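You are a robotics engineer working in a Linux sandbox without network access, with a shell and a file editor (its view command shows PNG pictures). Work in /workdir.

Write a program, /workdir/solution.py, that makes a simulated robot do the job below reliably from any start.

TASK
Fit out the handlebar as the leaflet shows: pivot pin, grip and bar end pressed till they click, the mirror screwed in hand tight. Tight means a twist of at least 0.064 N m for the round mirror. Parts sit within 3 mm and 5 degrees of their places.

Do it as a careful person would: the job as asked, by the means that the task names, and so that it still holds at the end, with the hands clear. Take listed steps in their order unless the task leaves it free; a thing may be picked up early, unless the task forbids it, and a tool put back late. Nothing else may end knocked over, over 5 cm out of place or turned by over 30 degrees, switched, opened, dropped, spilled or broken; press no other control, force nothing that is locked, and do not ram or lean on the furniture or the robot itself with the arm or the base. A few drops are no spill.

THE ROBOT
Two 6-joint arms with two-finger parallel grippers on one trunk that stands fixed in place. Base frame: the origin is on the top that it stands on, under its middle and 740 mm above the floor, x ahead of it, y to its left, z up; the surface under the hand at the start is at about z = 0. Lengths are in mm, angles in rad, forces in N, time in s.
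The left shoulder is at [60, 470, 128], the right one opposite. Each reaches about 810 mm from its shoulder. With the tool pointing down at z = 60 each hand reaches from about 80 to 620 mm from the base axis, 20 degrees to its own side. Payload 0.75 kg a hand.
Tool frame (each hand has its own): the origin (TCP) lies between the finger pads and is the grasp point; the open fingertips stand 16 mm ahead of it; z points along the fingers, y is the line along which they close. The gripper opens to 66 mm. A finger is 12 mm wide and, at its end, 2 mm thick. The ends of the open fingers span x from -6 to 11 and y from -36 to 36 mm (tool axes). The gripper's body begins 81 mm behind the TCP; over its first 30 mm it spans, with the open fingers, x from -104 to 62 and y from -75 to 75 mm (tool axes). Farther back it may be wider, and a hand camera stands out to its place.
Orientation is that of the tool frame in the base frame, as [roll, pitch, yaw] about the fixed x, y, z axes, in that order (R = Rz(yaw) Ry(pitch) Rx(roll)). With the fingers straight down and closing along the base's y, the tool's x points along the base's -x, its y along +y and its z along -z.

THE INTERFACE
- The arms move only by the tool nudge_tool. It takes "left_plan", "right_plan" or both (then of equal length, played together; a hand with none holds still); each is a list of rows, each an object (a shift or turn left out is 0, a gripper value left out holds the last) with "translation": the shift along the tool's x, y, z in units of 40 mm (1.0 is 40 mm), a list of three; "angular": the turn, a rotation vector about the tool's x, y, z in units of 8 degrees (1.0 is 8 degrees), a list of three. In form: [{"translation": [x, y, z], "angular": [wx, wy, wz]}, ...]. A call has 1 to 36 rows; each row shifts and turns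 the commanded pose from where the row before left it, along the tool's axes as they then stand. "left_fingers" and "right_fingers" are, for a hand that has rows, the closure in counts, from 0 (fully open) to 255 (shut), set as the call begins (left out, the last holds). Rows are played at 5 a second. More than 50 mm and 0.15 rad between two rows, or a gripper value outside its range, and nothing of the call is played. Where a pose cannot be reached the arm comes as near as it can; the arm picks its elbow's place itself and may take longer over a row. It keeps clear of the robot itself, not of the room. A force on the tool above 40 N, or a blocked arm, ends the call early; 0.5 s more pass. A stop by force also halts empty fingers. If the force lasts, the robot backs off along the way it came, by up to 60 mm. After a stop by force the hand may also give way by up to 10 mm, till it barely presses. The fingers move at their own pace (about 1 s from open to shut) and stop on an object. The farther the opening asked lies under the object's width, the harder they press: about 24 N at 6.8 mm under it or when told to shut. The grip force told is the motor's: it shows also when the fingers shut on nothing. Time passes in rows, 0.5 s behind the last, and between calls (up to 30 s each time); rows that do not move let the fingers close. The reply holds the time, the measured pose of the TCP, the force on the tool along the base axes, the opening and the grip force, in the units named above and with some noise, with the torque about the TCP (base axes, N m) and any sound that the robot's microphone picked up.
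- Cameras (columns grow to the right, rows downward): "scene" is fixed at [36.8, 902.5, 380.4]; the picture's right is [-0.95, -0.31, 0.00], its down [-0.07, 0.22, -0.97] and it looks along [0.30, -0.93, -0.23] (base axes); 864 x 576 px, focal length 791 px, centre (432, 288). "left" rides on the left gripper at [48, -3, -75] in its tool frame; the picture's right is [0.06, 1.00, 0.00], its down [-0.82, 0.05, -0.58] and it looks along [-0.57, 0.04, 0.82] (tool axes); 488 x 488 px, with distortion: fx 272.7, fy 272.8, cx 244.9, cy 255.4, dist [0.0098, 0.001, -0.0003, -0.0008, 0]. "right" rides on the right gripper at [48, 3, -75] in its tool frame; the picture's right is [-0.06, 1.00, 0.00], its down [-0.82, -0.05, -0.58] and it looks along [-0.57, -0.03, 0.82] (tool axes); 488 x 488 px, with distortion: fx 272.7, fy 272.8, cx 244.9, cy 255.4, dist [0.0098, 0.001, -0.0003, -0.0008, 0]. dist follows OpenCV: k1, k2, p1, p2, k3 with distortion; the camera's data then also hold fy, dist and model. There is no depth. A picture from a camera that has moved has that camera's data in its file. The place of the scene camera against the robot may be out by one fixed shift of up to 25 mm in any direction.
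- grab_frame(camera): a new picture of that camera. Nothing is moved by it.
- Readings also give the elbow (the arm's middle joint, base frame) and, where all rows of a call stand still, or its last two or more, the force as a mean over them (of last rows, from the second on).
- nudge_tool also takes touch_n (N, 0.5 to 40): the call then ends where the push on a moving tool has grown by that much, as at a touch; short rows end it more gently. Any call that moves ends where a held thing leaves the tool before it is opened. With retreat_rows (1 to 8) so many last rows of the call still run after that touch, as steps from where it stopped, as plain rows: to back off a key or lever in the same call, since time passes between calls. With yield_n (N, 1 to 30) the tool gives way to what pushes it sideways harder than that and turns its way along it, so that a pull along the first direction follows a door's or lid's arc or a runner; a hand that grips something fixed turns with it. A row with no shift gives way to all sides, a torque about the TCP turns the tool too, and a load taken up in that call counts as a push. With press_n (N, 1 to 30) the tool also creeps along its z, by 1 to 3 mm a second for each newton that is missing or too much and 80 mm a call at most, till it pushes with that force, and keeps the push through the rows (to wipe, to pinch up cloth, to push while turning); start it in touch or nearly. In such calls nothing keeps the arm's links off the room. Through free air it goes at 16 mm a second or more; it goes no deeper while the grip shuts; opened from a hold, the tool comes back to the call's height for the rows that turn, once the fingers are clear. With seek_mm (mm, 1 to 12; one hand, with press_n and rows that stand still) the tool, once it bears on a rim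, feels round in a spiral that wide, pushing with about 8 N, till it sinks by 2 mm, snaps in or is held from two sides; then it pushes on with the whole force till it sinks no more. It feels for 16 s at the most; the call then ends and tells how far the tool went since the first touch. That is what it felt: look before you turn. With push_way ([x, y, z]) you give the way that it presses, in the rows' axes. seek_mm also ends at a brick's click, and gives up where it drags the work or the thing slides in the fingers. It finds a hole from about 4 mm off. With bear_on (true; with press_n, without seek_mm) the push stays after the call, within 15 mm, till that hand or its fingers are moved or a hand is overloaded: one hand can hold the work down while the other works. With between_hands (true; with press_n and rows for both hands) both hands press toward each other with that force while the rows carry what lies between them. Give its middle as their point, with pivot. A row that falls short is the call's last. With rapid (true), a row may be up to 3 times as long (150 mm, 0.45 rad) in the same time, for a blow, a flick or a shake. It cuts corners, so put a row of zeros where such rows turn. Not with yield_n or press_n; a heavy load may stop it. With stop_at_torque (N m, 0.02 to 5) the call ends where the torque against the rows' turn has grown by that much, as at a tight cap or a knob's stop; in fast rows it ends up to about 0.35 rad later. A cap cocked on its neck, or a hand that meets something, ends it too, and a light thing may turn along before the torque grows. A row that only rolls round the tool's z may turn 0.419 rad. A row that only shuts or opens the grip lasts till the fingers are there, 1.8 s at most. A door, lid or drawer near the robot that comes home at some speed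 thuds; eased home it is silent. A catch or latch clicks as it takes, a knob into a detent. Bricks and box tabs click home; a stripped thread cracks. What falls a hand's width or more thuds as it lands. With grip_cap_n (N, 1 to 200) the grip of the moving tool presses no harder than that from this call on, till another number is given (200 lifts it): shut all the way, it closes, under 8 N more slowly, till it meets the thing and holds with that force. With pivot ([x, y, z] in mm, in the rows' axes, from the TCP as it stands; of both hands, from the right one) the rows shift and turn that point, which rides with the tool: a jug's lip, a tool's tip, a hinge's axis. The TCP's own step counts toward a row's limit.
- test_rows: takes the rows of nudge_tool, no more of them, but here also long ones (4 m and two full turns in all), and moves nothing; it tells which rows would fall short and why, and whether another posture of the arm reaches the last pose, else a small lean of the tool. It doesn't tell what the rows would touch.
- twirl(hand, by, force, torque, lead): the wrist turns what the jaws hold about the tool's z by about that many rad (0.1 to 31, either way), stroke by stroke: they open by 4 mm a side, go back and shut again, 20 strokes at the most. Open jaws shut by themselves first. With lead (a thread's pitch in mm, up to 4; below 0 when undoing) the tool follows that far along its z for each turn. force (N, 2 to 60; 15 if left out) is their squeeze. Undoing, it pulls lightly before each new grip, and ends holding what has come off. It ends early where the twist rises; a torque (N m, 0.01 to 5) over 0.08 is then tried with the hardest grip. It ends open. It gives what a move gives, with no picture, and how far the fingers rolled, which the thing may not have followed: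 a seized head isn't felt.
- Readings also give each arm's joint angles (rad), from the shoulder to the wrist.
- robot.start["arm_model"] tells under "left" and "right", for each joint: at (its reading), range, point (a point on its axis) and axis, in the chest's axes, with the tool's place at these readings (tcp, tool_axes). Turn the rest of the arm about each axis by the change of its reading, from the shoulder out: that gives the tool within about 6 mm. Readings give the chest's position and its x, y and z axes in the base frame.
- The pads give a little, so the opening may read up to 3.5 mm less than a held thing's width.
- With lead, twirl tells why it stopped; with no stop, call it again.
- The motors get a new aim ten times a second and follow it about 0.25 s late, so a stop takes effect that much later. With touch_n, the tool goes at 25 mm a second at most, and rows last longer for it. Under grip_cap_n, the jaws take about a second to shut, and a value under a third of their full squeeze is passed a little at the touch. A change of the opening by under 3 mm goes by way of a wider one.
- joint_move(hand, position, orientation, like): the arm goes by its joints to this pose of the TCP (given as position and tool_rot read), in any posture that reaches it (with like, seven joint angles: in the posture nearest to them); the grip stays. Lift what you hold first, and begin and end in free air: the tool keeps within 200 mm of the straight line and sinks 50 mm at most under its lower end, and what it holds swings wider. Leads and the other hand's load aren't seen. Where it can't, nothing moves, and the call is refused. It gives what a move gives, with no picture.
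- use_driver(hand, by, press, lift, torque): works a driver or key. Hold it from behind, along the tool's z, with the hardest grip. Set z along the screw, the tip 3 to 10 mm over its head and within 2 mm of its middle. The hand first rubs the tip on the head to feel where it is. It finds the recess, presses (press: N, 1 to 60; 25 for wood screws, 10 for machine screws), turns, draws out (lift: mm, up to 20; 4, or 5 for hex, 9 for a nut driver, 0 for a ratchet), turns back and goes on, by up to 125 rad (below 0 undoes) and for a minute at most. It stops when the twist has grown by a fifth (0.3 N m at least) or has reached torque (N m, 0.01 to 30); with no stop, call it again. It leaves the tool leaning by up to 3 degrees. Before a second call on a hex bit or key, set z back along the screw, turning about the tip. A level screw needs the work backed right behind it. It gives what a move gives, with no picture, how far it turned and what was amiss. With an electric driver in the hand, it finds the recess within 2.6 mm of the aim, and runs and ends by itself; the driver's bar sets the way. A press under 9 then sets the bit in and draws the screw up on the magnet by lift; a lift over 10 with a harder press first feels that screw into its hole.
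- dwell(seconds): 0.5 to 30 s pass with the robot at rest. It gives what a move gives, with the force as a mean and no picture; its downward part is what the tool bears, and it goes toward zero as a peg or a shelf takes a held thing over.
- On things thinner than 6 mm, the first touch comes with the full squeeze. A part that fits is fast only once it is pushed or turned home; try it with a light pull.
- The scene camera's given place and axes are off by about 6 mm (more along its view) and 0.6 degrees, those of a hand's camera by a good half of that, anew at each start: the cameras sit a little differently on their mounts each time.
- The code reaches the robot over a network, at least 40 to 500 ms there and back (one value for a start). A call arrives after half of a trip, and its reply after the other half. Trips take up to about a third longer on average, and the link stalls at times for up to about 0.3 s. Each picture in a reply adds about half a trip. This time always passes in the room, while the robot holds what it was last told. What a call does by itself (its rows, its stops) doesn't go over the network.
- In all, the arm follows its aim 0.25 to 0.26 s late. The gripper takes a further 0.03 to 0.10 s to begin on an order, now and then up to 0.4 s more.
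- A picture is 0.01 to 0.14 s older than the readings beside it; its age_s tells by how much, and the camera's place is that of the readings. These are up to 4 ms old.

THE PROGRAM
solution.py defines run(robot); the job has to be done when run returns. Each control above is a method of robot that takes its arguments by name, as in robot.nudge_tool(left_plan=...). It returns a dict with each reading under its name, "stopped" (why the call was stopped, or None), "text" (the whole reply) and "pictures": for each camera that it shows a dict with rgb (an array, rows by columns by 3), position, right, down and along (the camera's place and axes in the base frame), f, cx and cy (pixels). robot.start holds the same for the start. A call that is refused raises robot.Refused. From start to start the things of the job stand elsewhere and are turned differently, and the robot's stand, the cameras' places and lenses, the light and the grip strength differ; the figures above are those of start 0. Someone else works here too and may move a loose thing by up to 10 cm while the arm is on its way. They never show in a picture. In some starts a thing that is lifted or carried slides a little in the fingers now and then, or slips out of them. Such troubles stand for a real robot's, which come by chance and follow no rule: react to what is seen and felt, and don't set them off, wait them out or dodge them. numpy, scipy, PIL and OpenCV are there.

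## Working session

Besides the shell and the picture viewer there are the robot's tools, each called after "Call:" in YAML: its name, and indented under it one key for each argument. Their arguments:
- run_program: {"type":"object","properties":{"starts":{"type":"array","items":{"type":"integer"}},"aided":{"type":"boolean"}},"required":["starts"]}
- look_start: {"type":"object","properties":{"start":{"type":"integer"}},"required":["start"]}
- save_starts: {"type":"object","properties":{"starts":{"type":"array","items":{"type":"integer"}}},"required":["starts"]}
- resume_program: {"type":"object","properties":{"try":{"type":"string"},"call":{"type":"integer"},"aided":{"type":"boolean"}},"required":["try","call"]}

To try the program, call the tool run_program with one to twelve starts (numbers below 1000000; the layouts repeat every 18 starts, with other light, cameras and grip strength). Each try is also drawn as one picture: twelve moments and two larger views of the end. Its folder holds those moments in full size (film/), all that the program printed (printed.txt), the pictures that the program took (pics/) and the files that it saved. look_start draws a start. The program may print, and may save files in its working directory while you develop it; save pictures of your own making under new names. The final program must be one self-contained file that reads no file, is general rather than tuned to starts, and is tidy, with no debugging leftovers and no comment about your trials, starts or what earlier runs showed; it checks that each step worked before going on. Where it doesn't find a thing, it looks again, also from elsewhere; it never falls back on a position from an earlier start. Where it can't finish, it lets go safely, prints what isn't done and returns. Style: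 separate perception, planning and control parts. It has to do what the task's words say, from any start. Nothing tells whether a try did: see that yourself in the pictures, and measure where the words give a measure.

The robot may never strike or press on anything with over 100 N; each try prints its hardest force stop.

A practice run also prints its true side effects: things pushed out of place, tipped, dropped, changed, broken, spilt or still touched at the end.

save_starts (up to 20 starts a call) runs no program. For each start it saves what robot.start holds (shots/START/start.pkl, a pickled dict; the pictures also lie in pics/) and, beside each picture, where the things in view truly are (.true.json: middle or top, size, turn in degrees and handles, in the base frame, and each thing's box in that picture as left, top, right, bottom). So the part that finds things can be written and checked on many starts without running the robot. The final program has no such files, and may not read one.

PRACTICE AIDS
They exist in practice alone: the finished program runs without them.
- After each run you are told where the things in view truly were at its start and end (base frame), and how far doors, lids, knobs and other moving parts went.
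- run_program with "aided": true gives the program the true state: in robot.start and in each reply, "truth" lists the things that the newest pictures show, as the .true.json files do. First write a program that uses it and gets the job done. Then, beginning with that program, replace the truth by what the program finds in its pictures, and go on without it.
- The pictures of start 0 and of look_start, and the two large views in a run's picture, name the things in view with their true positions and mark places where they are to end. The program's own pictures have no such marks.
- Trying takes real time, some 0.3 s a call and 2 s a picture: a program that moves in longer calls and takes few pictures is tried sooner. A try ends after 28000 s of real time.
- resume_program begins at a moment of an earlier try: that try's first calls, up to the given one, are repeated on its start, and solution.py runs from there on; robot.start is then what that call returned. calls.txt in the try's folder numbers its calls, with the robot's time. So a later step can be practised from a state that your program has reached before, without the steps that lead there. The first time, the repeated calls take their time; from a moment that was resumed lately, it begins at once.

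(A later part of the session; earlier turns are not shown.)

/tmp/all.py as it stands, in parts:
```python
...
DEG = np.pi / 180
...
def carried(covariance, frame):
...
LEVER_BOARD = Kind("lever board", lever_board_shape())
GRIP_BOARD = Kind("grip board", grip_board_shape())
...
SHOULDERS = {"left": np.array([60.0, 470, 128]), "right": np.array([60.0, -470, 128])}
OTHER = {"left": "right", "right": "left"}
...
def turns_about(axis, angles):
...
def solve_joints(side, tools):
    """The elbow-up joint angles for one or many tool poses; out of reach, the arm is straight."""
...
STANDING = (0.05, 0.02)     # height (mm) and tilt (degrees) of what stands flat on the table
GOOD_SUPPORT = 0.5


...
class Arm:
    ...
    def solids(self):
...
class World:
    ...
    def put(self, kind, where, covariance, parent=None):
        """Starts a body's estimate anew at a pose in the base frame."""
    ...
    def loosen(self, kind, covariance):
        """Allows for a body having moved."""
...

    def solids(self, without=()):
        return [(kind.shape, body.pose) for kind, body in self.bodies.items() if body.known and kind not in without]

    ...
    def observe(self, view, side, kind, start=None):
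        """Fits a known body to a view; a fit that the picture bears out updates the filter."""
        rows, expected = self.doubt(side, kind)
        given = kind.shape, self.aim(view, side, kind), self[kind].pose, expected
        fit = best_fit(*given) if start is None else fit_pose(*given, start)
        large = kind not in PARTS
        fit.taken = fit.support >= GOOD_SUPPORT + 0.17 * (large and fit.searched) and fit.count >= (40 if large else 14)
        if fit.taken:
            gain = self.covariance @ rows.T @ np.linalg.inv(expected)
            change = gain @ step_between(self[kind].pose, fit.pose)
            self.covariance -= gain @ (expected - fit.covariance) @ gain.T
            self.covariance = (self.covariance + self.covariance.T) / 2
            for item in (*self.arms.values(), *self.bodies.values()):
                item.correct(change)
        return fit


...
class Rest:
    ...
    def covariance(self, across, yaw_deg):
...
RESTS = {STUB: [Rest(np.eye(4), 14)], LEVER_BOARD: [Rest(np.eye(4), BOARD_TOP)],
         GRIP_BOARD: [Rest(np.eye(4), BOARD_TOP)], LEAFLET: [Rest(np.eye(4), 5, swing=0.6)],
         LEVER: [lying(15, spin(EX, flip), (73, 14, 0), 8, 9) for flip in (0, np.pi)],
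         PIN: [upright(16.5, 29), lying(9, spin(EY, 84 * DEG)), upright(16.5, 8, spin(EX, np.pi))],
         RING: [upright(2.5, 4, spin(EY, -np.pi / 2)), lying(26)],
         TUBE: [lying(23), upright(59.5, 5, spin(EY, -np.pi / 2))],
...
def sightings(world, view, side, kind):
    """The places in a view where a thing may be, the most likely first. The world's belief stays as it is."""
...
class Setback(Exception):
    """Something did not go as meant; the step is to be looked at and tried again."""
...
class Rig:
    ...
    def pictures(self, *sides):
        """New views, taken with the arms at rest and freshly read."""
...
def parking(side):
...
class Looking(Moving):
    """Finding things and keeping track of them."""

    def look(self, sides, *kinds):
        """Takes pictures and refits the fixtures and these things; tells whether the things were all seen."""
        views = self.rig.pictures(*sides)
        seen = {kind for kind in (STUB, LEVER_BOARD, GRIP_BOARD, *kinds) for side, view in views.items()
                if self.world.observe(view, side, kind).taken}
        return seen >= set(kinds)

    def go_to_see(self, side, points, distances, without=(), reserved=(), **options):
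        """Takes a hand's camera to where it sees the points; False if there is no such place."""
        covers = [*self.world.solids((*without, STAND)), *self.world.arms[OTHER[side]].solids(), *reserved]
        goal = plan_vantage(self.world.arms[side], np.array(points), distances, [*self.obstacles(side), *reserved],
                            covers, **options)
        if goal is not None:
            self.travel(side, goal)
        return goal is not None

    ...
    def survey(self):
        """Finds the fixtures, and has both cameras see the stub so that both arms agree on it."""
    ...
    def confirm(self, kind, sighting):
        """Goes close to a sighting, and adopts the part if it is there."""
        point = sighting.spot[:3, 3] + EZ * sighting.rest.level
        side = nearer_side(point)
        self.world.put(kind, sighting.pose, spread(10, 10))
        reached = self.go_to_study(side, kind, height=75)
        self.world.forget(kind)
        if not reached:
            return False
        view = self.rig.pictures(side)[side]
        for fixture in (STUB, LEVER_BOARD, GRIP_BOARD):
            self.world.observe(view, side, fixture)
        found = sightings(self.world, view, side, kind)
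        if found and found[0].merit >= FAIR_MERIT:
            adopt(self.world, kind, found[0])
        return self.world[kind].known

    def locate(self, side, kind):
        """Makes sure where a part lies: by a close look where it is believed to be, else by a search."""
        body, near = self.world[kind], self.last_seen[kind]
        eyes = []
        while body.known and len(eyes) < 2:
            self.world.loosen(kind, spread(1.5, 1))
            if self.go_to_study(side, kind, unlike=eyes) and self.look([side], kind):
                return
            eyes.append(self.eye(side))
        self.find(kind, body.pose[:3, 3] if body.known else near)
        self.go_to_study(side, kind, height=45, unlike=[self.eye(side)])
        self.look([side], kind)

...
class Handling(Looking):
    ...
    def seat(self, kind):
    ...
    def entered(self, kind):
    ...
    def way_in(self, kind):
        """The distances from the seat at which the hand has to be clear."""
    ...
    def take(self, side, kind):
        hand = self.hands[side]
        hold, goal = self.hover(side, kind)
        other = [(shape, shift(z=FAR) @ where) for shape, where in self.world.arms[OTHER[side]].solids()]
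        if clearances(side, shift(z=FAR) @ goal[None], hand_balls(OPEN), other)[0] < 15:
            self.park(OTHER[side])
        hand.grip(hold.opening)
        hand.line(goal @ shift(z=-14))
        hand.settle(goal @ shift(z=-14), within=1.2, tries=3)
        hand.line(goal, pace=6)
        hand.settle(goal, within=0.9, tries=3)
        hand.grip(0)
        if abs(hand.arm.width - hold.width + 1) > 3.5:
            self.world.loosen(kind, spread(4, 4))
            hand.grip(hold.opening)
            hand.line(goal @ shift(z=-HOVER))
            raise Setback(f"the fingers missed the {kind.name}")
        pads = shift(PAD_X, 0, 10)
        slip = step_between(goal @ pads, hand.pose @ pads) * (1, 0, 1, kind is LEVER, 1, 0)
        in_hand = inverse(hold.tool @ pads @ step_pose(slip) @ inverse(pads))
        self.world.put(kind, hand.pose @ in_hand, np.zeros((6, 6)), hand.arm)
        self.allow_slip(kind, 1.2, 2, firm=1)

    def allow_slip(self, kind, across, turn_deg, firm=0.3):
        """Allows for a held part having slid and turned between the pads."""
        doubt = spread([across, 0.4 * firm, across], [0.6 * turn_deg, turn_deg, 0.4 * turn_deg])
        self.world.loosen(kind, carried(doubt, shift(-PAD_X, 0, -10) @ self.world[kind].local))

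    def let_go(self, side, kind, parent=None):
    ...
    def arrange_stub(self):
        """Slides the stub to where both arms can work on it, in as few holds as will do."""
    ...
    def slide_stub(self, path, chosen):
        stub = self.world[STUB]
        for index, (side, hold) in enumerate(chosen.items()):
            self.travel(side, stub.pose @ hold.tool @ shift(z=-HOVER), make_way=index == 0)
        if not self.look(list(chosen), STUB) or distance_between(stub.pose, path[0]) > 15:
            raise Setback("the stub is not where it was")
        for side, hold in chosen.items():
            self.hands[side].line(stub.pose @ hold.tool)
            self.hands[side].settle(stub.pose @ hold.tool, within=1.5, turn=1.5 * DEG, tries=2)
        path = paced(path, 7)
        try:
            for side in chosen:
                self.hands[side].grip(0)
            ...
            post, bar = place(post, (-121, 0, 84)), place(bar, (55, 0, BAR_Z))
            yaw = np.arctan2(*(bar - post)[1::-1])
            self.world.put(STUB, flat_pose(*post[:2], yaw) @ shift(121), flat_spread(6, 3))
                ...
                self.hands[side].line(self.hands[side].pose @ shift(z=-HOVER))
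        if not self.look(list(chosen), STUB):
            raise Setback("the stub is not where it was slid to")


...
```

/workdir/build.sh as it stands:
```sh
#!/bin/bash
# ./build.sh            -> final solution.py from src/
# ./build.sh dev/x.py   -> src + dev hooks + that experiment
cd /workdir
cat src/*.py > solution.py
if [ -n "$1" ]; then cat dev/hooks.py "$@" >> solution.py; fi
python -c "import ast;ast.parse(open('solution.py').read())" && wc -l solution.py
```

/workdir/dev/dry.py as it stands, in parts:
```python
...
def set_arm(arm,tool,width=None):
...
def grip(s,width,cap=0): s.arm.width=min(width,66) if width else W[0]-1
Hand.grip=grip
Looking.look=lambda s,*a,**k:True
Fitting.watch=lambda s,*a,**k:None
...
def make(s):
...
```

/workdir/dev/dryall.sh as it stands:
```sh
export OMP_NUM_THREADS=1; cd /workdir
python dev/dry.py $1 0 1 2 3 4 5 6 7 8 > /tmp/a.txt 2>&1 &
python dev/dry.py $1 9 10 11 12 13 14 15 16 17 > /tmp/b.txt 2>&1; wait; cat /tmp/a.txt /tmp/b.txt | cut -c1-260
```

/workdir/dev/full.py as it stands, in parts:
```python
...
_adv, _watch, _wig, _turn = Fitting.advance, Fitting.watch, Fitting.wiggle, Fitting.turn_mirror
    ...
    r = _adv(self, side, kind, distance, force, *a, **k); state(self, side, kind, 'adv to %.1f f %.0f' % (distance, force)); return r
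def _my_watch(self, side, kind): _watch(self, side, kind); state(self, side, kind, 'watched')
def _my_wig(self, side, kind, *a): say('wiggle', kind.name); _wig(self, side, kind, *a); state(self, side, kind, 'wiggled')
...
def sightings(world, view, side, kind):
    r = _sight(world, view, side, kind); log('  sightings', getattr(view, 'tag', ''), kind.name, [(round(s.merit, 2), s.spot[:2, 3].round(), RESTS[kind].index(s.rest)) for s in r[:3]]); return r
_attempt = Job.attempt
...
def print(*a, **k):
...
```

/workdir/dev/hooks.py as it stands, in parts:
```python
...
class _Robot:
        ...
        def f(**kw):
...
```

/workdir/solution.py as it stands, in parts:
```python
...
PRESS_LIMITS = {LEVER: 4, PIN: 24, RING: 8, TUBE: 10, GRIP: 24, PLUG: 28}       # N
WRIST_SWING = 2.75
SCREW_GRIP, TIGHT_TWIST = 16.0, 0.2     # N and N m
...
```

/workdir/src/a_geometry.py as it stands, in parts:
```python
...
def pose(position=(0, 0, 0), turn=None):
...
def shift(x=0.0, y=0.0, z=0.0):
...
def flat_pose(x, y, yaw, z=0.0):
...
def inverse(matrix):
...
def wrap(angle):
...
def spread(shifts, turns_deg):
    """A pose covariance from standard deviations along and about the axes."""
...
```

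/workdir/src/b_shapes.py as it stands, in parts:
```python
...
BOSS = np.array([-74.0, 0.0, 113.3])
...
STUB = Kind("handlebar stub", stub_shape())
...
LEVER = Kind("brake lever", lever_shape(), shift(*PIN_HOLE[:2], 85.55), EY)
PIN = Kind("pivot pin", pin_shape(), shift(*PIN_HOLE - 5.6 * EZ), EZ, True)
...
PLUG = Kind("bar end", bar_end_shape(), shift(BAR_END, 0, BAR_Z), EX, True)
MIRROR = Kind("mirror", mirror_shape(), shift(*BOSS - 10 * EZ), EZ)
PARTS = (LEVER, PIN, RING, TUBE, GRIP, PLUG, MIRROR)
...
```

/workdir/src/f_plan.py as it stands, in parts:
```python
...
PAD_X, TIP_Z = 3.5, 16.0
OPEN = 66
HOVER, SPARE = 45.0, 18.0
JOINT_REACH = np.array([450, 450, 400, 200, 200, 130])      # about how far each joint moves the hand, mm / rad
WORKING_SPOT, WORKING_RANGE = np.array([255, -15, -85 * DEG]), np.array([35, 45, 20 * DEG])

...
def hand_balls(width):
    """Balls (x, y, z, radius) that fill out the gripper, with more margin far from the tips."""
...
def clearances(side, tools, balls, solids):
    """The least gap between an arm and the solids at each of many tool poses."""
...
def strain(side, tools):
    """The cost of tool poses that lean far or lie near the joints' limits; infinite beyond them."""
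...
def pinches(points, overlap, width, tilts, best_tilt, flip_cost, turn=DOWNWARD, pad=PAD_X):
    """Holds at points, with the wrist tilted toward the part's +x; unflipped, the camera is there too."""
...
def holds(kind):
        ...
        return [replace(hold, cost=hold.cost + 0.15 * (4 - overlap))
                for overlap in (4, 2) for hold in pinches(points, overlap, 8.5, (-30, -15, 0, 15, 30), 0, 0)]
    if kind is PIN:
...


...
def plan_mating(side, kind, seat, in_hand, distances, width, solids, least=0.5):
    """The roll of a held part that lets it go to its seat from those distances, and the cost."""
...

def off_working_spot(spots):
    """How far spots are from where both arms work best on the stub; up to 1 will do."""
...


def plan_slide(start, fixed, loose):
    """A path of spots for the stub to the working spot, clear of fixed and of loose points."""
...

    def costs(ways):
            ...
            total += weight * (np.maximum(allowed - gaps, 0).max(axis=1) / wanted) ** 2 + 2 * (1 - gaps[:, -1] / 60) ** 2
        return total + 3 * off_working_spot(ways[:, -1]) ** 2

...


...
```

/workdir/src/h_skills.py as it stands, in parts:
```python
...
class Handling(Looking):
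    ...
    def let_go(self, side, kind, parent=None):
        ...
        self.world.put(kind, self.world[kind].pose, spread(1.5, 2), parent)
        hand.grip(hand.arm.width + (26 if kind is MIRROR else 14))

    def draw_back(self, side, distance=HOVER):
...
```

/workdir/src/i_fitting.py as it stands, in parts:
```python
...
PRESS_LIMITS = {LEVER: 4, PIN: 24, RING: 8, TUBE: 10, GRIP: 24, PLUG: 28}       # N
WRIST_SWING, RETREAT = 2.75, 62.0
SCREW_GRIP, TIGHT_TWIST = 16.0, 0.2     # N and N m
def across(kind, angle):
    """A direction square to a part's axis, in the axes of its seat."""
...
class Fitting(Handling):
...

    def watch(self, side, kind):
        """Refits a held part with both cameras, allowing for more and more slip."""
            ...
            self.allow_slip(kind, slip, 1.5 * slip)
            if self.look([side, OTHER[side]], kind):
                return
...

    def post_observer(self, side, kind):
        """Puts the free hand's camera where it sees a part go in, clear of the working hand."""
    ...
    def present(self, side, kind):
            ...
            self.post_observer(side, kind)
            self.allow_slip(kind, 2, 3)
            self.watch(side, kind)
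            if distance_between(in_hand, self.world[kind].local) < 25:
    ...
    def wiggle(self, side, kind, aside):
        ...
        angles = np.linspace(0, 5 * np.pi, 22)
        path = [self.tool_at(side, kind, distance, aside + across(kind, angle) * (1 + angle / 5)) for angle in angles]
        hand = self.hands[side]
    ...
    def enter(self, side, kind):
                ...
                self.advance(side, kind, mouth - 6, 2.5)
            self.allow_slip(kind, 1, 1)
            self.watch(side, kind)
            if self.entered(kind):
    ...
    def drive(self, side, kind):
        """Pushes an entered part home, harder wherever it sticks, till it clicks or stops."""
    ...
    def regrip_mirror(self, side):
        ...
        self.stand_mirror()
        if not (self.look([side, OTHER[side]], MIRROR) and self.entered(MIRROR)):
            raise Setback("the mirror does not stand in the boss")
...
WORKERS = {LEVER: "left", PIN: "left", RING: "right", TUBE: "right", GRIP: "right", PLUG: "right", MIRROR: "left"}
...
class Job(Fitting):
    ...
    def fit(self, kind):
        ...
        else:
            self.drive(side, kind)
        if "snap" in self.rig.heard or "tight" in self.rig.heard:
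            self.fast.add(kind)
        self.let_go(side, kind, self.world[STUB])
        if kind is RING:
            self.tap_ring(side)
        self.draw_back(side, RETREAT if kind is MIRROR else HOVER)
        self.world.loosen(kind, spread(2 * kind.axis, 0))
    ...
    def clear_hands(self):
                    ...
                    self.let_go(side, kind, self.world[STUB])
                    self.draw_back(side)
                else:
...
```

```bash
cd /workdir; sed -i 's/np.arccos(-goal\[2,2\])/np.arccos(min(1,-goal[2,2]))/; s/np.arccos(-s.hands\[side\].pose\[2,2\])/np.arccos(min(1,-s.hands[side].pose[2,2]))/' dev/dry.py; cat > /tmp/t.py <<'E'
import sys; sys.argv=['x']; __name__='m'
exec(open('/workdir/dev/dry.py').read())
OUT=[]; job=make(0); job.survey(); job.arrange_stub(); print(OUT); w=job.world
L=w[LEVER].pose; so=w.solids([LEVER])
for hold in holds(LEVER)[:40]:
    T=(L@hold.tool)[None]; f=plan_mating('left',LEVER,job.seat(LEVER),inverse(hold.tool),job.way_in(LEVER),16,so)
    print(hold.tool[:3,3].round(),hold.tool[:3,0].round(1),'strain',strain('left',T).round(1),[clearances('left',T@shift(z=-b),hand_balls(18),so).round(1)[0] for b in (0,4,12)],f and round(f[1],1), solve_joints('left',(job.seat(LEVER)@hold.tool)))
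E
OMP_NUM_THREADS=1 python /tmp/t.py 2>&1 | sed 's/np.float64//g' | cut -c1-220
```

```text
['slide->[265. -62. -34.]', 'slide->[258. -53. -84.]']
[53. 25.  9.] [0.9 0.  0.5] strain [0.3] [(-40.1), (-41.9), (-44.6)] 0.4 [-1.02  0.46  1.46 -0.32  0.77 -2.51]
[59. 25. 12.] [-0.9  0.  -0.5] strain [inf] [(-6.4), (-7.6), (-9.3)] 0.3 [-1.02  0.47  1.43 -0.31  0.78  0.61]
[56. 25. 11.] [1.  0.  0.3] strain [0.1] [(-29.3), (-26.0), (-18.8)] 0.3 [-1.06  0.6   1.14 -0.11  1.16 -2.7 ]
[62. 25. 12.] [-1.   0.  -0.3] strain [inf] [(0.8), (4.7), (6.9)] 0.1 [-1.07  0.63  1.1  -0.11  1.18  0.43]
[58. 25. 12.] [1. 0. 0.] strain [0.] [(2.0), (4.9), (8.3)] None [-1.1   0.86  0.66  0.    1.63 -2.77]
[66. 25. 12.] [-1.  0.  0.] strain [inf] [(2.0), (6.0), (8.3)] None [-1.1   0.91  0.56  0.    1.68  0.36]
[62. 25. 12.] [ 1.   0.  -0.3] strain [0.2] [(0.8), (4.7), (9.4)] None [-1.13  1.12  0.2   0.1   2.08 -2.77]
[68. 25. 11.] [-1.   0.   0.3] strain [0.9] [(0.9), (4.8), (9.4)] None [-1.13  1.12  0.2   0.1   2.07  0.37]
[65. 25. 12.] [ 0.9  0.  -0.5] strain [inf] [(-0.0), (3.4), (9.7)] None [-1.16  1.16  0.2   0.2   2.27 -2.74]
[71. 25.  9.] [-0.9  0.   0.5] strain [inf] [(0.1), (3.6), (9.7)] None [-1.16  1.17  0.2   0.2   2.27  0.4 ]
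[69. 25.  9.] [0.9 0.  0.5] strain [0.3] [(-39.0), (-38.2), (-35.4)] 0.4 [-1.03  0.51  1.38 -0.3   0.79 -2.55]
[75. 25. 12.] [-0.9  0.  -0.5] strain [inf] [(-0.0), (3.4), (1.6)] 0.3 [-1.04  0.52  1.34 -0.29  0.81  0.58]
[72. 25. 11.] [1.  0.  0.3] strain [0.1] [(-24.8), (-22.6), (-16.8)] 0.3 [-1.07  0.66  1.04 -0.11  1.2  -2.72]
[78. 25. 12.] [-1.   0.  -0.3] strain [inf] [(0.8), (4.7), (10.8)] 0.1 [-1.08  0.69  0.98 -0.1   1.23  0.41]
[74. 25. 12.] [1. 0. 0.] strain [0.] [(2.0), (6.0), (12.0)] None [-1.11  1.02  0.34  0.    1.78 -2.78]
[82. 25. 12.] [-1.  0.  0.] strain [inf] [(2.0), (6.0), (11.9)] None [-1.11  1.09  0.2   0.    1.85  0.35]
[78. 25. 12.] [ 1.   0.  -0.3] strain [0.2] [(0.8), (4.7), (12.4)] None [-1.14  1.12  0.2   0.09  2.07 -2.78]
[84. 25. 11.] [-1.   0.   0.3] strain [0.8] [(0.9), (4.8), (12.5)] None [-1.14  1.13  0.2   0.09  2.07  0.36]
[81. 25. 12.] [ 0.9  0.  -0.5] strain [inf] [(-0.0), (3.4), (10.4)] None [-1.16  1.17  0.2   0.2   2.27 -2.75]
[87. 25.  9.] [-0.9  0.   0.5] strain [inf] [(0.1), (3.6), (10.5)] None [-1.17  1.17  0.2   0.19  2.27  0.39]
[89. 24.  9.] [0.9 0.  0.5] strain [0.3] [(-32.6), (-33.4), (-34.9)] 0.4 [-1.05  0.57  1.28 -0.28  0.83 -2.59]
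[95. 24. 12.] [-0.9  0.  -0.5] strain [inf] [(-0.0), (3.4), (10.4)] 0.3 [-1.05  0.59  1.24 -0.27  0.85  0.54]
[92. 24. 11.] [1.  0.  0.3] strain [0.1] [(-15.0), (-13.5), (-9.5)] 0.4 [-1.09  0.75  0.88 -0.1   1.27 -2.75]
[98. 24. 12.] [-1.   0.  -0.3] strain [inf] [(0.8), (4.7), (12.4)] 0.6 [-1.09  0.78  0.81 -0.1   1.3   0.39]
[94. 24. 12.] [1. 0. 0.] strain [0.] [(2.0), (6.0), (14.0)] None [-1.12  1.1   0.2   0.    1.85 -2.8 ]
[102.  24.  12.] [-1.  0.  0.] strain [inf] [(2.0), (6.0), (14.0)] None [-1.12  1.1   0.2   0.    1.84  0.34]
[98. 24. 12.] [ 1.   0.  -0.3] strain [0.3] [(0.8), (4.7), (12.4)] None [-1.15  1.13  0.2   0.09  2.06 -2.79]
[104.  24.  11.] [-1.   0.   0.3] strain [0.8] [(0.9), (4.8), (12.5)] None [-1.15  1.13  0.2   0.09  2.06  0.35]
[101.  24.  12.] [ 0.9  0.  -0.5] strain [inf] [(-0.0), (3.4), (10.4)] None [-1.17  1.17  0.2   0.19  2.27 -2.76]
[107.  24.   9.] [-0.9  0.   0.5] strain [inf] [(0.1), (3.6), (5.7)] None [-1.17  1.18  0.2   0.19  2.26  0.37]
[115.  26.   9.] [0.9 0.  0.5] strain [0.3] [(-18.7), (-20.2), (-23.0)] 0.4 [-1.07  0.66  1.11 -0.25  0.89 -2.63]
[121.  26.  12.] [-0.9  0.  -0.5] strain [inf] [(-0.0), (3.4), (10.4)] 0.3 [-1.07  0.68  1.07 -0.24  0.92  0.5 ]
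[118.  26.  11.] [1.  0.  0.3] strain [0.1] [(0.9), (4.8), (9.4)] None [-1.1   0.91  0.59 -0.09  1.4  -2.77]
[124.  26.  12.] [-1.   0.  -0.3] strain [inf] [(0.8), (4.7), (12.4)] None [-1.11  0.97  0.45 -0.09  1.47  0.36]
[120.  26.  12.] [1. 0. 0.] strain [0.] [(2.0), (6.0), (14.0)] None [-1.13  1.11  0.2   0.    1.84 -2.81]
[128.  26.  12.] [-1.  0.  0.] strain [inf] [(2.0), (6.0), (14.0)] None [-1.14  1.11  0.2   0.    1.83  0.33]
[124.  26.  12.] [ 1.   0.  -0.3] strain [0.3] [(0.8), (4.7), (12.4)] None [-1.16  1.14  0.2   0.09  2.06 -2.8 ]
[130.  26.  11.] [-1.   0.   0.3] strain [0.5] [(0.9), (4.8), (12.5)] None [-1.16  1.14  0.2   0.09  2.05  0.33]
[127.  26.  12.] [ 0.9  0.  -0.5] strain [inf] [(-0.0), (3.4), (10.4)] None [-1.18  1.18  0.2   0.18  2.26 -2.78]
[133.  26.   9.] [-0.9  0.   0.5] strain [inf] [(-13.4), (-15.4), (-19.3)] None [-1.18  1.19  0.2   0.18  2.26  0.36]
```

```bash
cd /workdir
python - <<'E'
import pickle
st=pickle.load(open('/workdir/shots/0/start.pkl','rb'))
print([j['range'] for j in st['arm_model']['left']['joints']] if 'joints' in st['arm_model']['left'] else st['arm_model']['left'])
E
cat > /tmp/t.py <<'E'
import sys; yaws=eval(sys.argv[1]); sys.argv=['x']; __name__='m'
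exec(open('/workdir/dev/dry.py').read())
job=make(11); w=job.world
for yaw in yaws:
  for x,y in ((225,-15),(255,-45),(255,-15),(255,15),(290,-15),(290,15)):
    w.put(STUB,flat_pose(x,y,yaw*DEG),spread(1,1)); row=[]
    for kind in PARTS:
        side=WORKERS[kind]; so=w.solids(PARTS); best=(9,None)
        for hold in sorted(holds(kind),key=lambda h:h.cost)[:4]:
            f=plan_mating(side,kind,job.seat(kind),inverse(hold.tool),job.way_in(kind),hold.width+8,so)
            if f and f[1]+hold.cost<best[0]: best=(f[1]+hold.cost,hold,f[0])
        txt='%.1f'%best[0]
        if best[1] and kind in (LEVER,PIN,MIRROR,PLUG):
            set_arm(w.arms[side],best[2]@shift(*kind.axis*job.way_in(kind)[2])@best[1].tool,best[1].width); set_arm(w.arms[OTHER[side]],parking(OTHER[side]),66)
            old=(w[kind].pose,w[kind].parent); w.put(kind,w.arms[side].pose@inverse(best[1].tool),spread(1,1),w.arms[side]); OUT=['']
            job.travel=lambda s,g,**k:set_arm(w.arms[s],g)
            job.post_observer(side,kind); txt+=' ('+OUT[-1].split('obs')[1][:-1].replace('el ','').replace('az ','')+')'; w.put(kind,old[0],spread(1,1),old[1])
        row.append(txt)
    print(yaw,x,y,' | '.join(row),flush=True)
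E
export OMP_NUM_THREADS=1; python /tmp/t.py "(-55,-70)" > /tmp/a.txt 2>&1 & python /tmp/t.py "(-85,-105)" > /tmp/b.txt 2>&1; wait; cat /tmp/a.txt /tmp/b.txt
```

```text
{'at': [-0.00087, -0.05306, 0.0, 1.44269, -0.00244, 1.76243, -0.00332], 'range': [[-3.05433, 3.05433], [-1.81514, 1.22173], [0.0, 0.0], [0.03491, 3.10669], [-3.05433, 3.05433], [-1.8326, 2.19911], [-3.05433, 3.05433]], 'point': [[60.0, 470.0, -48.0], [60.0, 470.0, 0.0], [60.0, 470.0, 0.0], [103.6, 470.0, 302.8], [300.3, 470.2, 338.8], [398.7, 470.3, 356.8], [397.6, 470.6, 252.1]], 'axis': [[0.0, 0.0, -1.0], [-0.0009, 1.0, 0.0], [0.0, 0.0, 0.0], [-0.0009, 1.0, 0.0], [-0.9836, -0.0009, -0.1802], [-0.0014, 1.0, 0.0025], [0.0105, -0.0025, 0.9999]], 'slides': [False, False, False, False, False, False, False], 'tcp': [396.6, 470.8, 157.1], 'tool_axes': [[-1.0, 0.0011, 0.0097], [0.0011, 1.0, 0.0024], [-0.0097, 0.0025, -1.0]]}
-55 225 -15 0.0 ( 241 39 -70) | 0.4 ( 255 28 -53) | 0.2 | 0.1 | 0.1 | 0.1 ( 195 38 123) | 0.0 ( 166 30 1)
-55 255 -45 0.0 ( 242 50 -108) | 0.4 ( 255 28 -71) | 0.2 | 0.1 | 0.1 | 0.1 ( 195 38 123) | 0.3 ( 166 30 1)
-55 255 -15 0.0 ( 242 50 -108) | 0.4 ( 255 28 -53) | 0.2 | 0.1 | 0.1 | 0.1 ( 195 38 123) | 0.0 ( 166 30 1)
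-55 255 15 0.0 ( 242 50 -108) | 0.4 ( 257 39 -71) | 0.2 | 0.1 | 0.1 | 0.1 ( 195 38 123) | 0.0 ( 166 30 1)
-55 290 -15 0.0 ( 242 50 -108) | 0.4 ( 255 28 -71) | 0.2 | 0.1 | 0.1 | 0.1 ( 189 28 -179) | 0.1 ( 166 30 -53)
-55 290 15 0.0 ( 242 50 -108) | 0.4 ( 257 39 -71) | 0.2 | 0.1 | 0.1 | 0.1 ( 189 28 -179) | 0.0 ( 166 30 -53)
-70 225 -15 0.0 ( 244 27 -36) | 0.4 ( 207 40 52) | 0.2 | 0.1 | 0.1 | 0.1 ( 154 51 138) | 0.0 ( 166 30 -2)
-70 255 -45 0.0 ( 241 27 -54) | 0.4 ( 207 40 52) | 0.2 | 0.1 | 0.1 | 0.1 ( 154 51 138) | 0.3 ( 166 30 -2)
-70 255 -15 0.0 ( 244 27 -36) | 0.4 ( 207 40 52) | 0.2 | 0.1 | 0.1 | 0.1 ( 154 51 138) | 0.0 ( 166 30 -2)
-70 255 15 0.0 ( 244 27 -36) | 0.4 ( 206 29 -74) | 0.2 | 0.1 | 0.1 | 0.1 ( 154 51 138) | 0.0 ( 166 30 -2)
-70 290 -15 0.0 ( 193 51 -72) | 0.4 ( 255 28 -74) | 0.2 | 0.1 | 0.1 | 0.1 ( 154 51 138) | 0.1 ( 166 30 -2)
-70 290 15 0.0 ( 193 51 -72) | 0.4 ( 206 29 -74) | 0.2 | 0.1 | 0.1 | 0.1 ( 154 51 138) | 0.0 ( 166 30 -2)
-85 225 -15 0.0 ( 243 27 -39) | 0.4 ( 134 20 67) | 0.1 | 0.1 | 0.1 | 0.1 ( 154 50 134) | 0.0 ( 166 30 13)
-85 255 -45 0.2 ( 241 27 -57) | 0.4 ( 134 20 67) | 0.1 | 0.1 | 0.1 | 0.1 ( 154 50 134) | 0.4 ( 166 30 13)
-85 255 -15 0.0 ( 241 27 -57) | 0.4 ( 206 29 49) | 0.1 | 0.1 | 0.1 | 0.1 ( 154 50 134) | 0.0 ( 166 30 13)
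-85 255 15 0.0 ( 241 27 -57) | 0.4 ( 206 29 49) | 0.1 | 0.1 | 0.1 | 0.1 ( 154 50 134) | 0.0 ( 166 30 13)
-85 290 -15 0.2 ( 241 27 -57) | 0.4 ( 203 18 -59) | 0.1 | 0.1 | 0.1 | 0.1 ( 244 38 -128) | 0.2 ( 166 30 13)
-85 290 15 0.0 ( 241 27 -57) | 0.4 ( 203 18 -59) | 0.1 | 0.1 | 0.1 | 0.1 ( 244 38 -128) | 0.0 ( 166 30 13)
-105 225 -15 0.2 ( 193 16 -36) | 0.4 ( 166 30 69) | 0.1 | 0.1 | 0.1 | 0.1 ( 154 50 137) | 0.0 ( 166 30 33)
-105 255 -45 0.7 ( 193 16 -36) | 0.4 ( 166 30 69) | 0.1 | 0.1 | 0.1 | 0.1 ( 154 50 137) | 0.6 ( 166 30 33)
-105 255 -15 0.2 ( 193 16 -36) | 0.4 ( 166 30 69) | 0.1 | 0.1 | 0.1 | 0.1 ( 154 50 137) | 0.1 ( 166 30 33)
-105 255 15 0.0 ( 243 15 -37) | 0.4 ( 166 30 69) | 0.1 | 0.1 | 0.1 | 0.1 ( 154 50 137) | 0.0 ( 164 19 15)
-105 290 -15 0.4 ( 193 16 -36) | 0.4 ( 166 30 69) | 0.1 | 0.1 | 0.1 | 0.1 ( 154 50 137) | 0.4 ( 166 30 33)
-105 290 15 0.2 ( 193 16 -36) | 0.4 ( 206 29 69) | 0.1 | 0.1 | 0.1 | 0.1 ( 154 50 137) | 0.0 ( 166 30 33)
```

```bash
cd /workdir; python - <<'E'
p='src/f_plan.py'; s=open(p).read()
s=s.replace("np.array([255, -15, -85 * DEG]), np.array([35, 45, 20 * DEG])","np.array([255, -8, -87 * DEG]), np.array([40, 26, 20 * DEG])")
s=s.replace("pinches(points, overlap, 8.5, (-30, -15, 0, 15, 30), 0, 0)","pinches(points, overlap, 8.5, (-30, -18, -9, 0, 9, 18, 30), 0, 0)")
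open(p,'w').write(s)
p='src/d_world.py'; s=open(p).read()
s=s.replace('''    def solids(self, without=()):
        return [(kind''','''    def snapshot(self):
        return self.covariance.copy(), [arm.terms for arm in self.arms.values()], [body.local for body in self.bodies.values()]

    def restore(self, snapshot):
        self.covariance = snapshot[0].copy()
        for arm, terms in zip(self.arms.values(), snapshot[1]):
            arm.terms = terms
        for body, local in zip(self.bodies.values(), snapshot[2]):
            body.local = local

    def solids(self, without=()):
        return [(kind''')
s+='''
    def track(self, views, kind, allowances):
        """Refits a part in several views, allowing for no more of a move than they ask for; True if it is seen."""
        before, best = self.snapshot(), None
        for allowance in allowances:
            self.restore(before)
            self.loosen(kind, allowance)
            fits = [self.observe(view, side, kind) for side, view in views.items()]
            supports = [fit.support for fit in fits if fit.count >= LEAST_SAMPLES]
            if not best or sum(supports) > best[0] + 0.08:
                best = sum(supports), any(fit.taken for fit in fits), self.snapshot()
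            if min(supports, default=1) > CLEAR_SUPPORT:
                break
        self.restore(best[2])
        return best[1]
'''
s=s.replace("GOOD_SUPPORT = 0.5\n","GOOD_SUPPORT, CLEAR_SUPPORT = 0.5, 0.68\nLEAST_SAMPLES = 14\n")
s=s.replace("fit.count >= (40 if large else 14)","fit.count >= (40 if large else LEAST_SAMPLES)")
open(p,'w').write(s)

p='src/h_skills.py'; s=open(p).read()
a=s.index('    def look(self'); b=s.index('    def go_to_see')
s=s[:a]+'''    def look(self, *sides):
        """Takes pictures and refits the fixtures to them; gives the views, and whether the stub was in one."""
        views = self.rig.pictures(*sides)
        seen = {kind for kind in (STUB, LEVER_BOARD, GRIP_BOARD) for side, view in views.items()
                if self.world.observe(view, side, kind).taken}
        return views, STUB in seen

    def sees(self, kind, *sides):
        """Refits a part that lies or sits somewhere and may have moved a little; True if it is seen."""
        return self.world.track(self.look(*sides)[0], kind, [spread(0.2, 0.2), spread(3, 4)])

'''+s[b:]
s=s.replace("self.look([side], kind)","self.sees(kind, side)")
s=s.replace("if not self.look(list(chosen), STUB) or","if not self.look(*chosen)[1] or").replace("if not self.look(list(chosen), STUB):","if not self.look(*chosen)[1]:")
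s=s.replace('''        view = self.rig.pictures(side)[side]
        for fixture in (STUB, LEVER_BOARD, GRIP_BOARD):
            self.world.observe(view, side, fixture)
        found = sightings(self.world, view, side, kind)''','''        found = sightings(self.world, self.look(side)[0][side], side, kind)''')
s=s.replace('''        self.allow_slip(kind, 1.2, 2, firm=1)

    def allow_slip(self, kind, across, turn_deg, firm=0.3):
        """Allows for a held part having slid and turned between the pads."""
        doubt = spread([across, 0.4 * firm, across], [0.6 * turn_deg, turn_deg, 0.4 * turn_deg])
        self.world.loosen(kind, carried(doubt, shift(-PAD_X, 0, -10) @ self.world[kind].local))
''','''        self.world.loosen(kind, self.slip(kind, 1.5) + spread(0.4, 0))

    def slip(self, kind, size):
        """The covariance of a held part's sliding between the pads by about so many mm, and turning there."""
        doubt = spread([size, 0.12, size], np.array([1.5 if kind is LEVER else 0.9, 1.5, 0.6]) * size)
        return carried(doubt, shift(-PAD_X, 0, -10) @ self.world[kind].local)
''')
open(p,'w').write(s)

p='src/i_fitting.py'; s=open(p).read()
a=s.index('    def watch(self'); b=s.index('    def post_observer')
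s=s[:a]+'''    def watch(self, side, kind, slip=0.3):
        """Refits a held part with both cameras, allowing for more and more slip."""
        views = self.look(OTHER[side], side)[0]
        if not self.world.track(views, kind, [self.slip(kind, size) for size in (slip, 4, 12)]):
            raise Setback(f"the {kind.name} is not seen in the hand")

'''+s[b:]
s=s.replace('''            self.allow_slip(kind, 2, 3)
            self.watch(side, kind)''','''            self.watch(side, kind, 1.5)''')
s=s.replace('''            self.allow_slip(kind, 1, 1)
            self.watch(side, kind)''','''            self.watch(side, kind, 1)''')
s=s.replace("self.look([side, OTHER[side]], MIRROR)","self.sees(MIRROR, OTHER[side], side)").replace("self.look([side, OTHER[side]], kind)","self.sees(kind, OTHER[side], side)")
s=s.replace("across(kind, angle) * (1 + angle / 5)","across(kind, angle) * (1 + angle / (10 if kind is LEVER else 5))")
s=s.replace('''        else:
            self.drive(side, kind)
        if "snap"''','''        else:
            self.drive(side, kind)
            self.watch(side, kind, 1)
            if not self.entered(kind):
                raise Setback(f"the {kind.name} has gone astray")
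        if "snap"''')
open(p,'w').write(s)

p='dev/dry.py'; s=open(p).read()
s=s.replace("Looking.look=lambda s,*a,**k:True","Looking.look=lambda s,*a,**k:({},True); Looking.sees=lambda s,*a,**k:True")
open(p,'w').write(s)
p='dev/full.py'; s=open(p).read()
s=s.replace("def _my_watch(self, side, kind): _watch(self, side, kind);","def _my_watch(self, side, kind, *a): _watch(self, side, kind, *a);")
s=s.replace("[(round(s.merit, 2), s.spot[:2, 3].round(), RESTS[kind].index(s.rest)) for s in r[:3]]","['%.2f %s r%d' % (s.merit, s.spot[:2, 3].round(), RESTS[kind].index(s.rest)) for s in r[:3]]")
open(p,'w').write(s)
E
OMP_NUM_THREADS=1 python dev/dry.py -v 0; ./build.sh dev/full.py; cat src/*.py > /tmp/all.py; python dev/names.py /tmp/all.py | grep -v "unused local"
```

```text
START 0     LIMIT left -0.27
    LIMIT left -0.27
    LIMIT left -0.27
    LIMIT left -0.25
The handlebar is fitted out.
     slide->[ 296.  -56. -156.]
     slide->[ 287.  -16. -103.]
     lever[l x70 lean 18 cost 0.7 open 26 fit lean 18 obs 243 el 27 az -39]
     pin[l x-4 lean 0 cost 0.1 open 31 fit lean 0 obs 166 el 30 az 67]
     ring[r x0 lean 12 cost 0.1 open 54 fit lean 12 obs 241 el 16 az 137]
     tube[r x2 lean 0 cost 0.1 open 45 fit lean 0 obs 196 el 15 az -110]
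     grip[r x2 lean 0 cost 0.1 open 52 fit lean 0 obs 196 el 15 az -110]
     end[r x12 lean 10 cost 0.1 open 49 fit lean 0 obs 241 el 27 az -148]
     mirror[l x0 lean 0 cost 0.0 open 37 fit lean 0 obs 164 el 19 az -23] 42s {'rows': 1504}
2548 solution.py
unused globals []
unused methods []
long lines [935, 976, 1105, 1381, 1414, 1540, 1544, 1548, 1568, 1575, 1756, 2197]
```

```bash
cd /workdir; python - <<'E'
p='src/f_plan.py'; s=open(p).read()
a=s.index('def off_working_spot'); b=s.index('def plan_slide')
s=s[:a]+'''def awkwardness(spots):
    """The cost of spots for the stub: off the working spot, or with the boss or the lever far from the left arm."""
    miss = spots - WORKING_SPOT
    miss[:, 2] = wrap(miss[:, 2])
    cost = np.sum((miss / WORKING_RANGE) ** 2, axis=1)
    for point, reach in ((BOSS, 465), ((-10, 61, 0), 545)):
        away = spots[:, :2] + (turns_about(2, spots[:, 2]) @ point - SHOULDERS["left"])[:, :2]
        cost += (np.maximum(np.linalg.norm(away, axis=1) - reach, 0) / 10) ** 2
    return cost


'''+s[b:]
s=s.replace("3 * off_working_spot(ways[:, -1]) ** 2","3 * awkwardness(ways[:, -1])")
s=s.replace("np.array([40, 26, 20 * DEG])","np.array([40, 35, 22 * DEG])")
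open(p,'w').write(s)
p='src/i_fitting.py'; s=open(p).read()
s=s.replace("WRIST_SWING, RETREAT = 2.75, 62.0","WRIST_SWING = 2.75").replace("RETREAT if kind is MIRROR else HOVER","HOVER").replace("RETREAT","HOVER").replace("self.draw_back(side, HOVER)","self.draw_back(side)")
open(p,'w').write(s)
p='src/h_skills.py'; s=open(p).read()
s=s.replace("hand.grip(hand.arm.width + (26 if kind is MIRROR else 14))","hand.grip(OPEN if kind is MIRROR else hand.arm.width + 14)")
open(p,'w').write(s)
E
OMP_NUM_THREADS=1 python dev/dry.py 0 10; ./build.sh dev/full.py
```

```text
START 0 The handlebar is fitted out.
     slide->[281. -42. -39.] slide->[249. -39. -78.] lever[l x74 lean 0 cost 0.4 open 26 fit lean 0 obs 240 el 27 az -64] pin[l x-4 lean 0 cost 0.1 open 31 fit lean 0 obs 203 el 18 az -66] 35s {'rows': 1430}
START 10 The handlebar is fitted out.
     slide->[266.  -9. -92.] lever[l x64 lean 9 cost 0.4 open 18 fit lean 9 obs 242 el 27 az -50] pin[l x-4 lean 0 cost 0.1 open 31 fit lean 0 obs 203 el 18 az -52] 36s {'rows': 1245}
2552 solution.py
```

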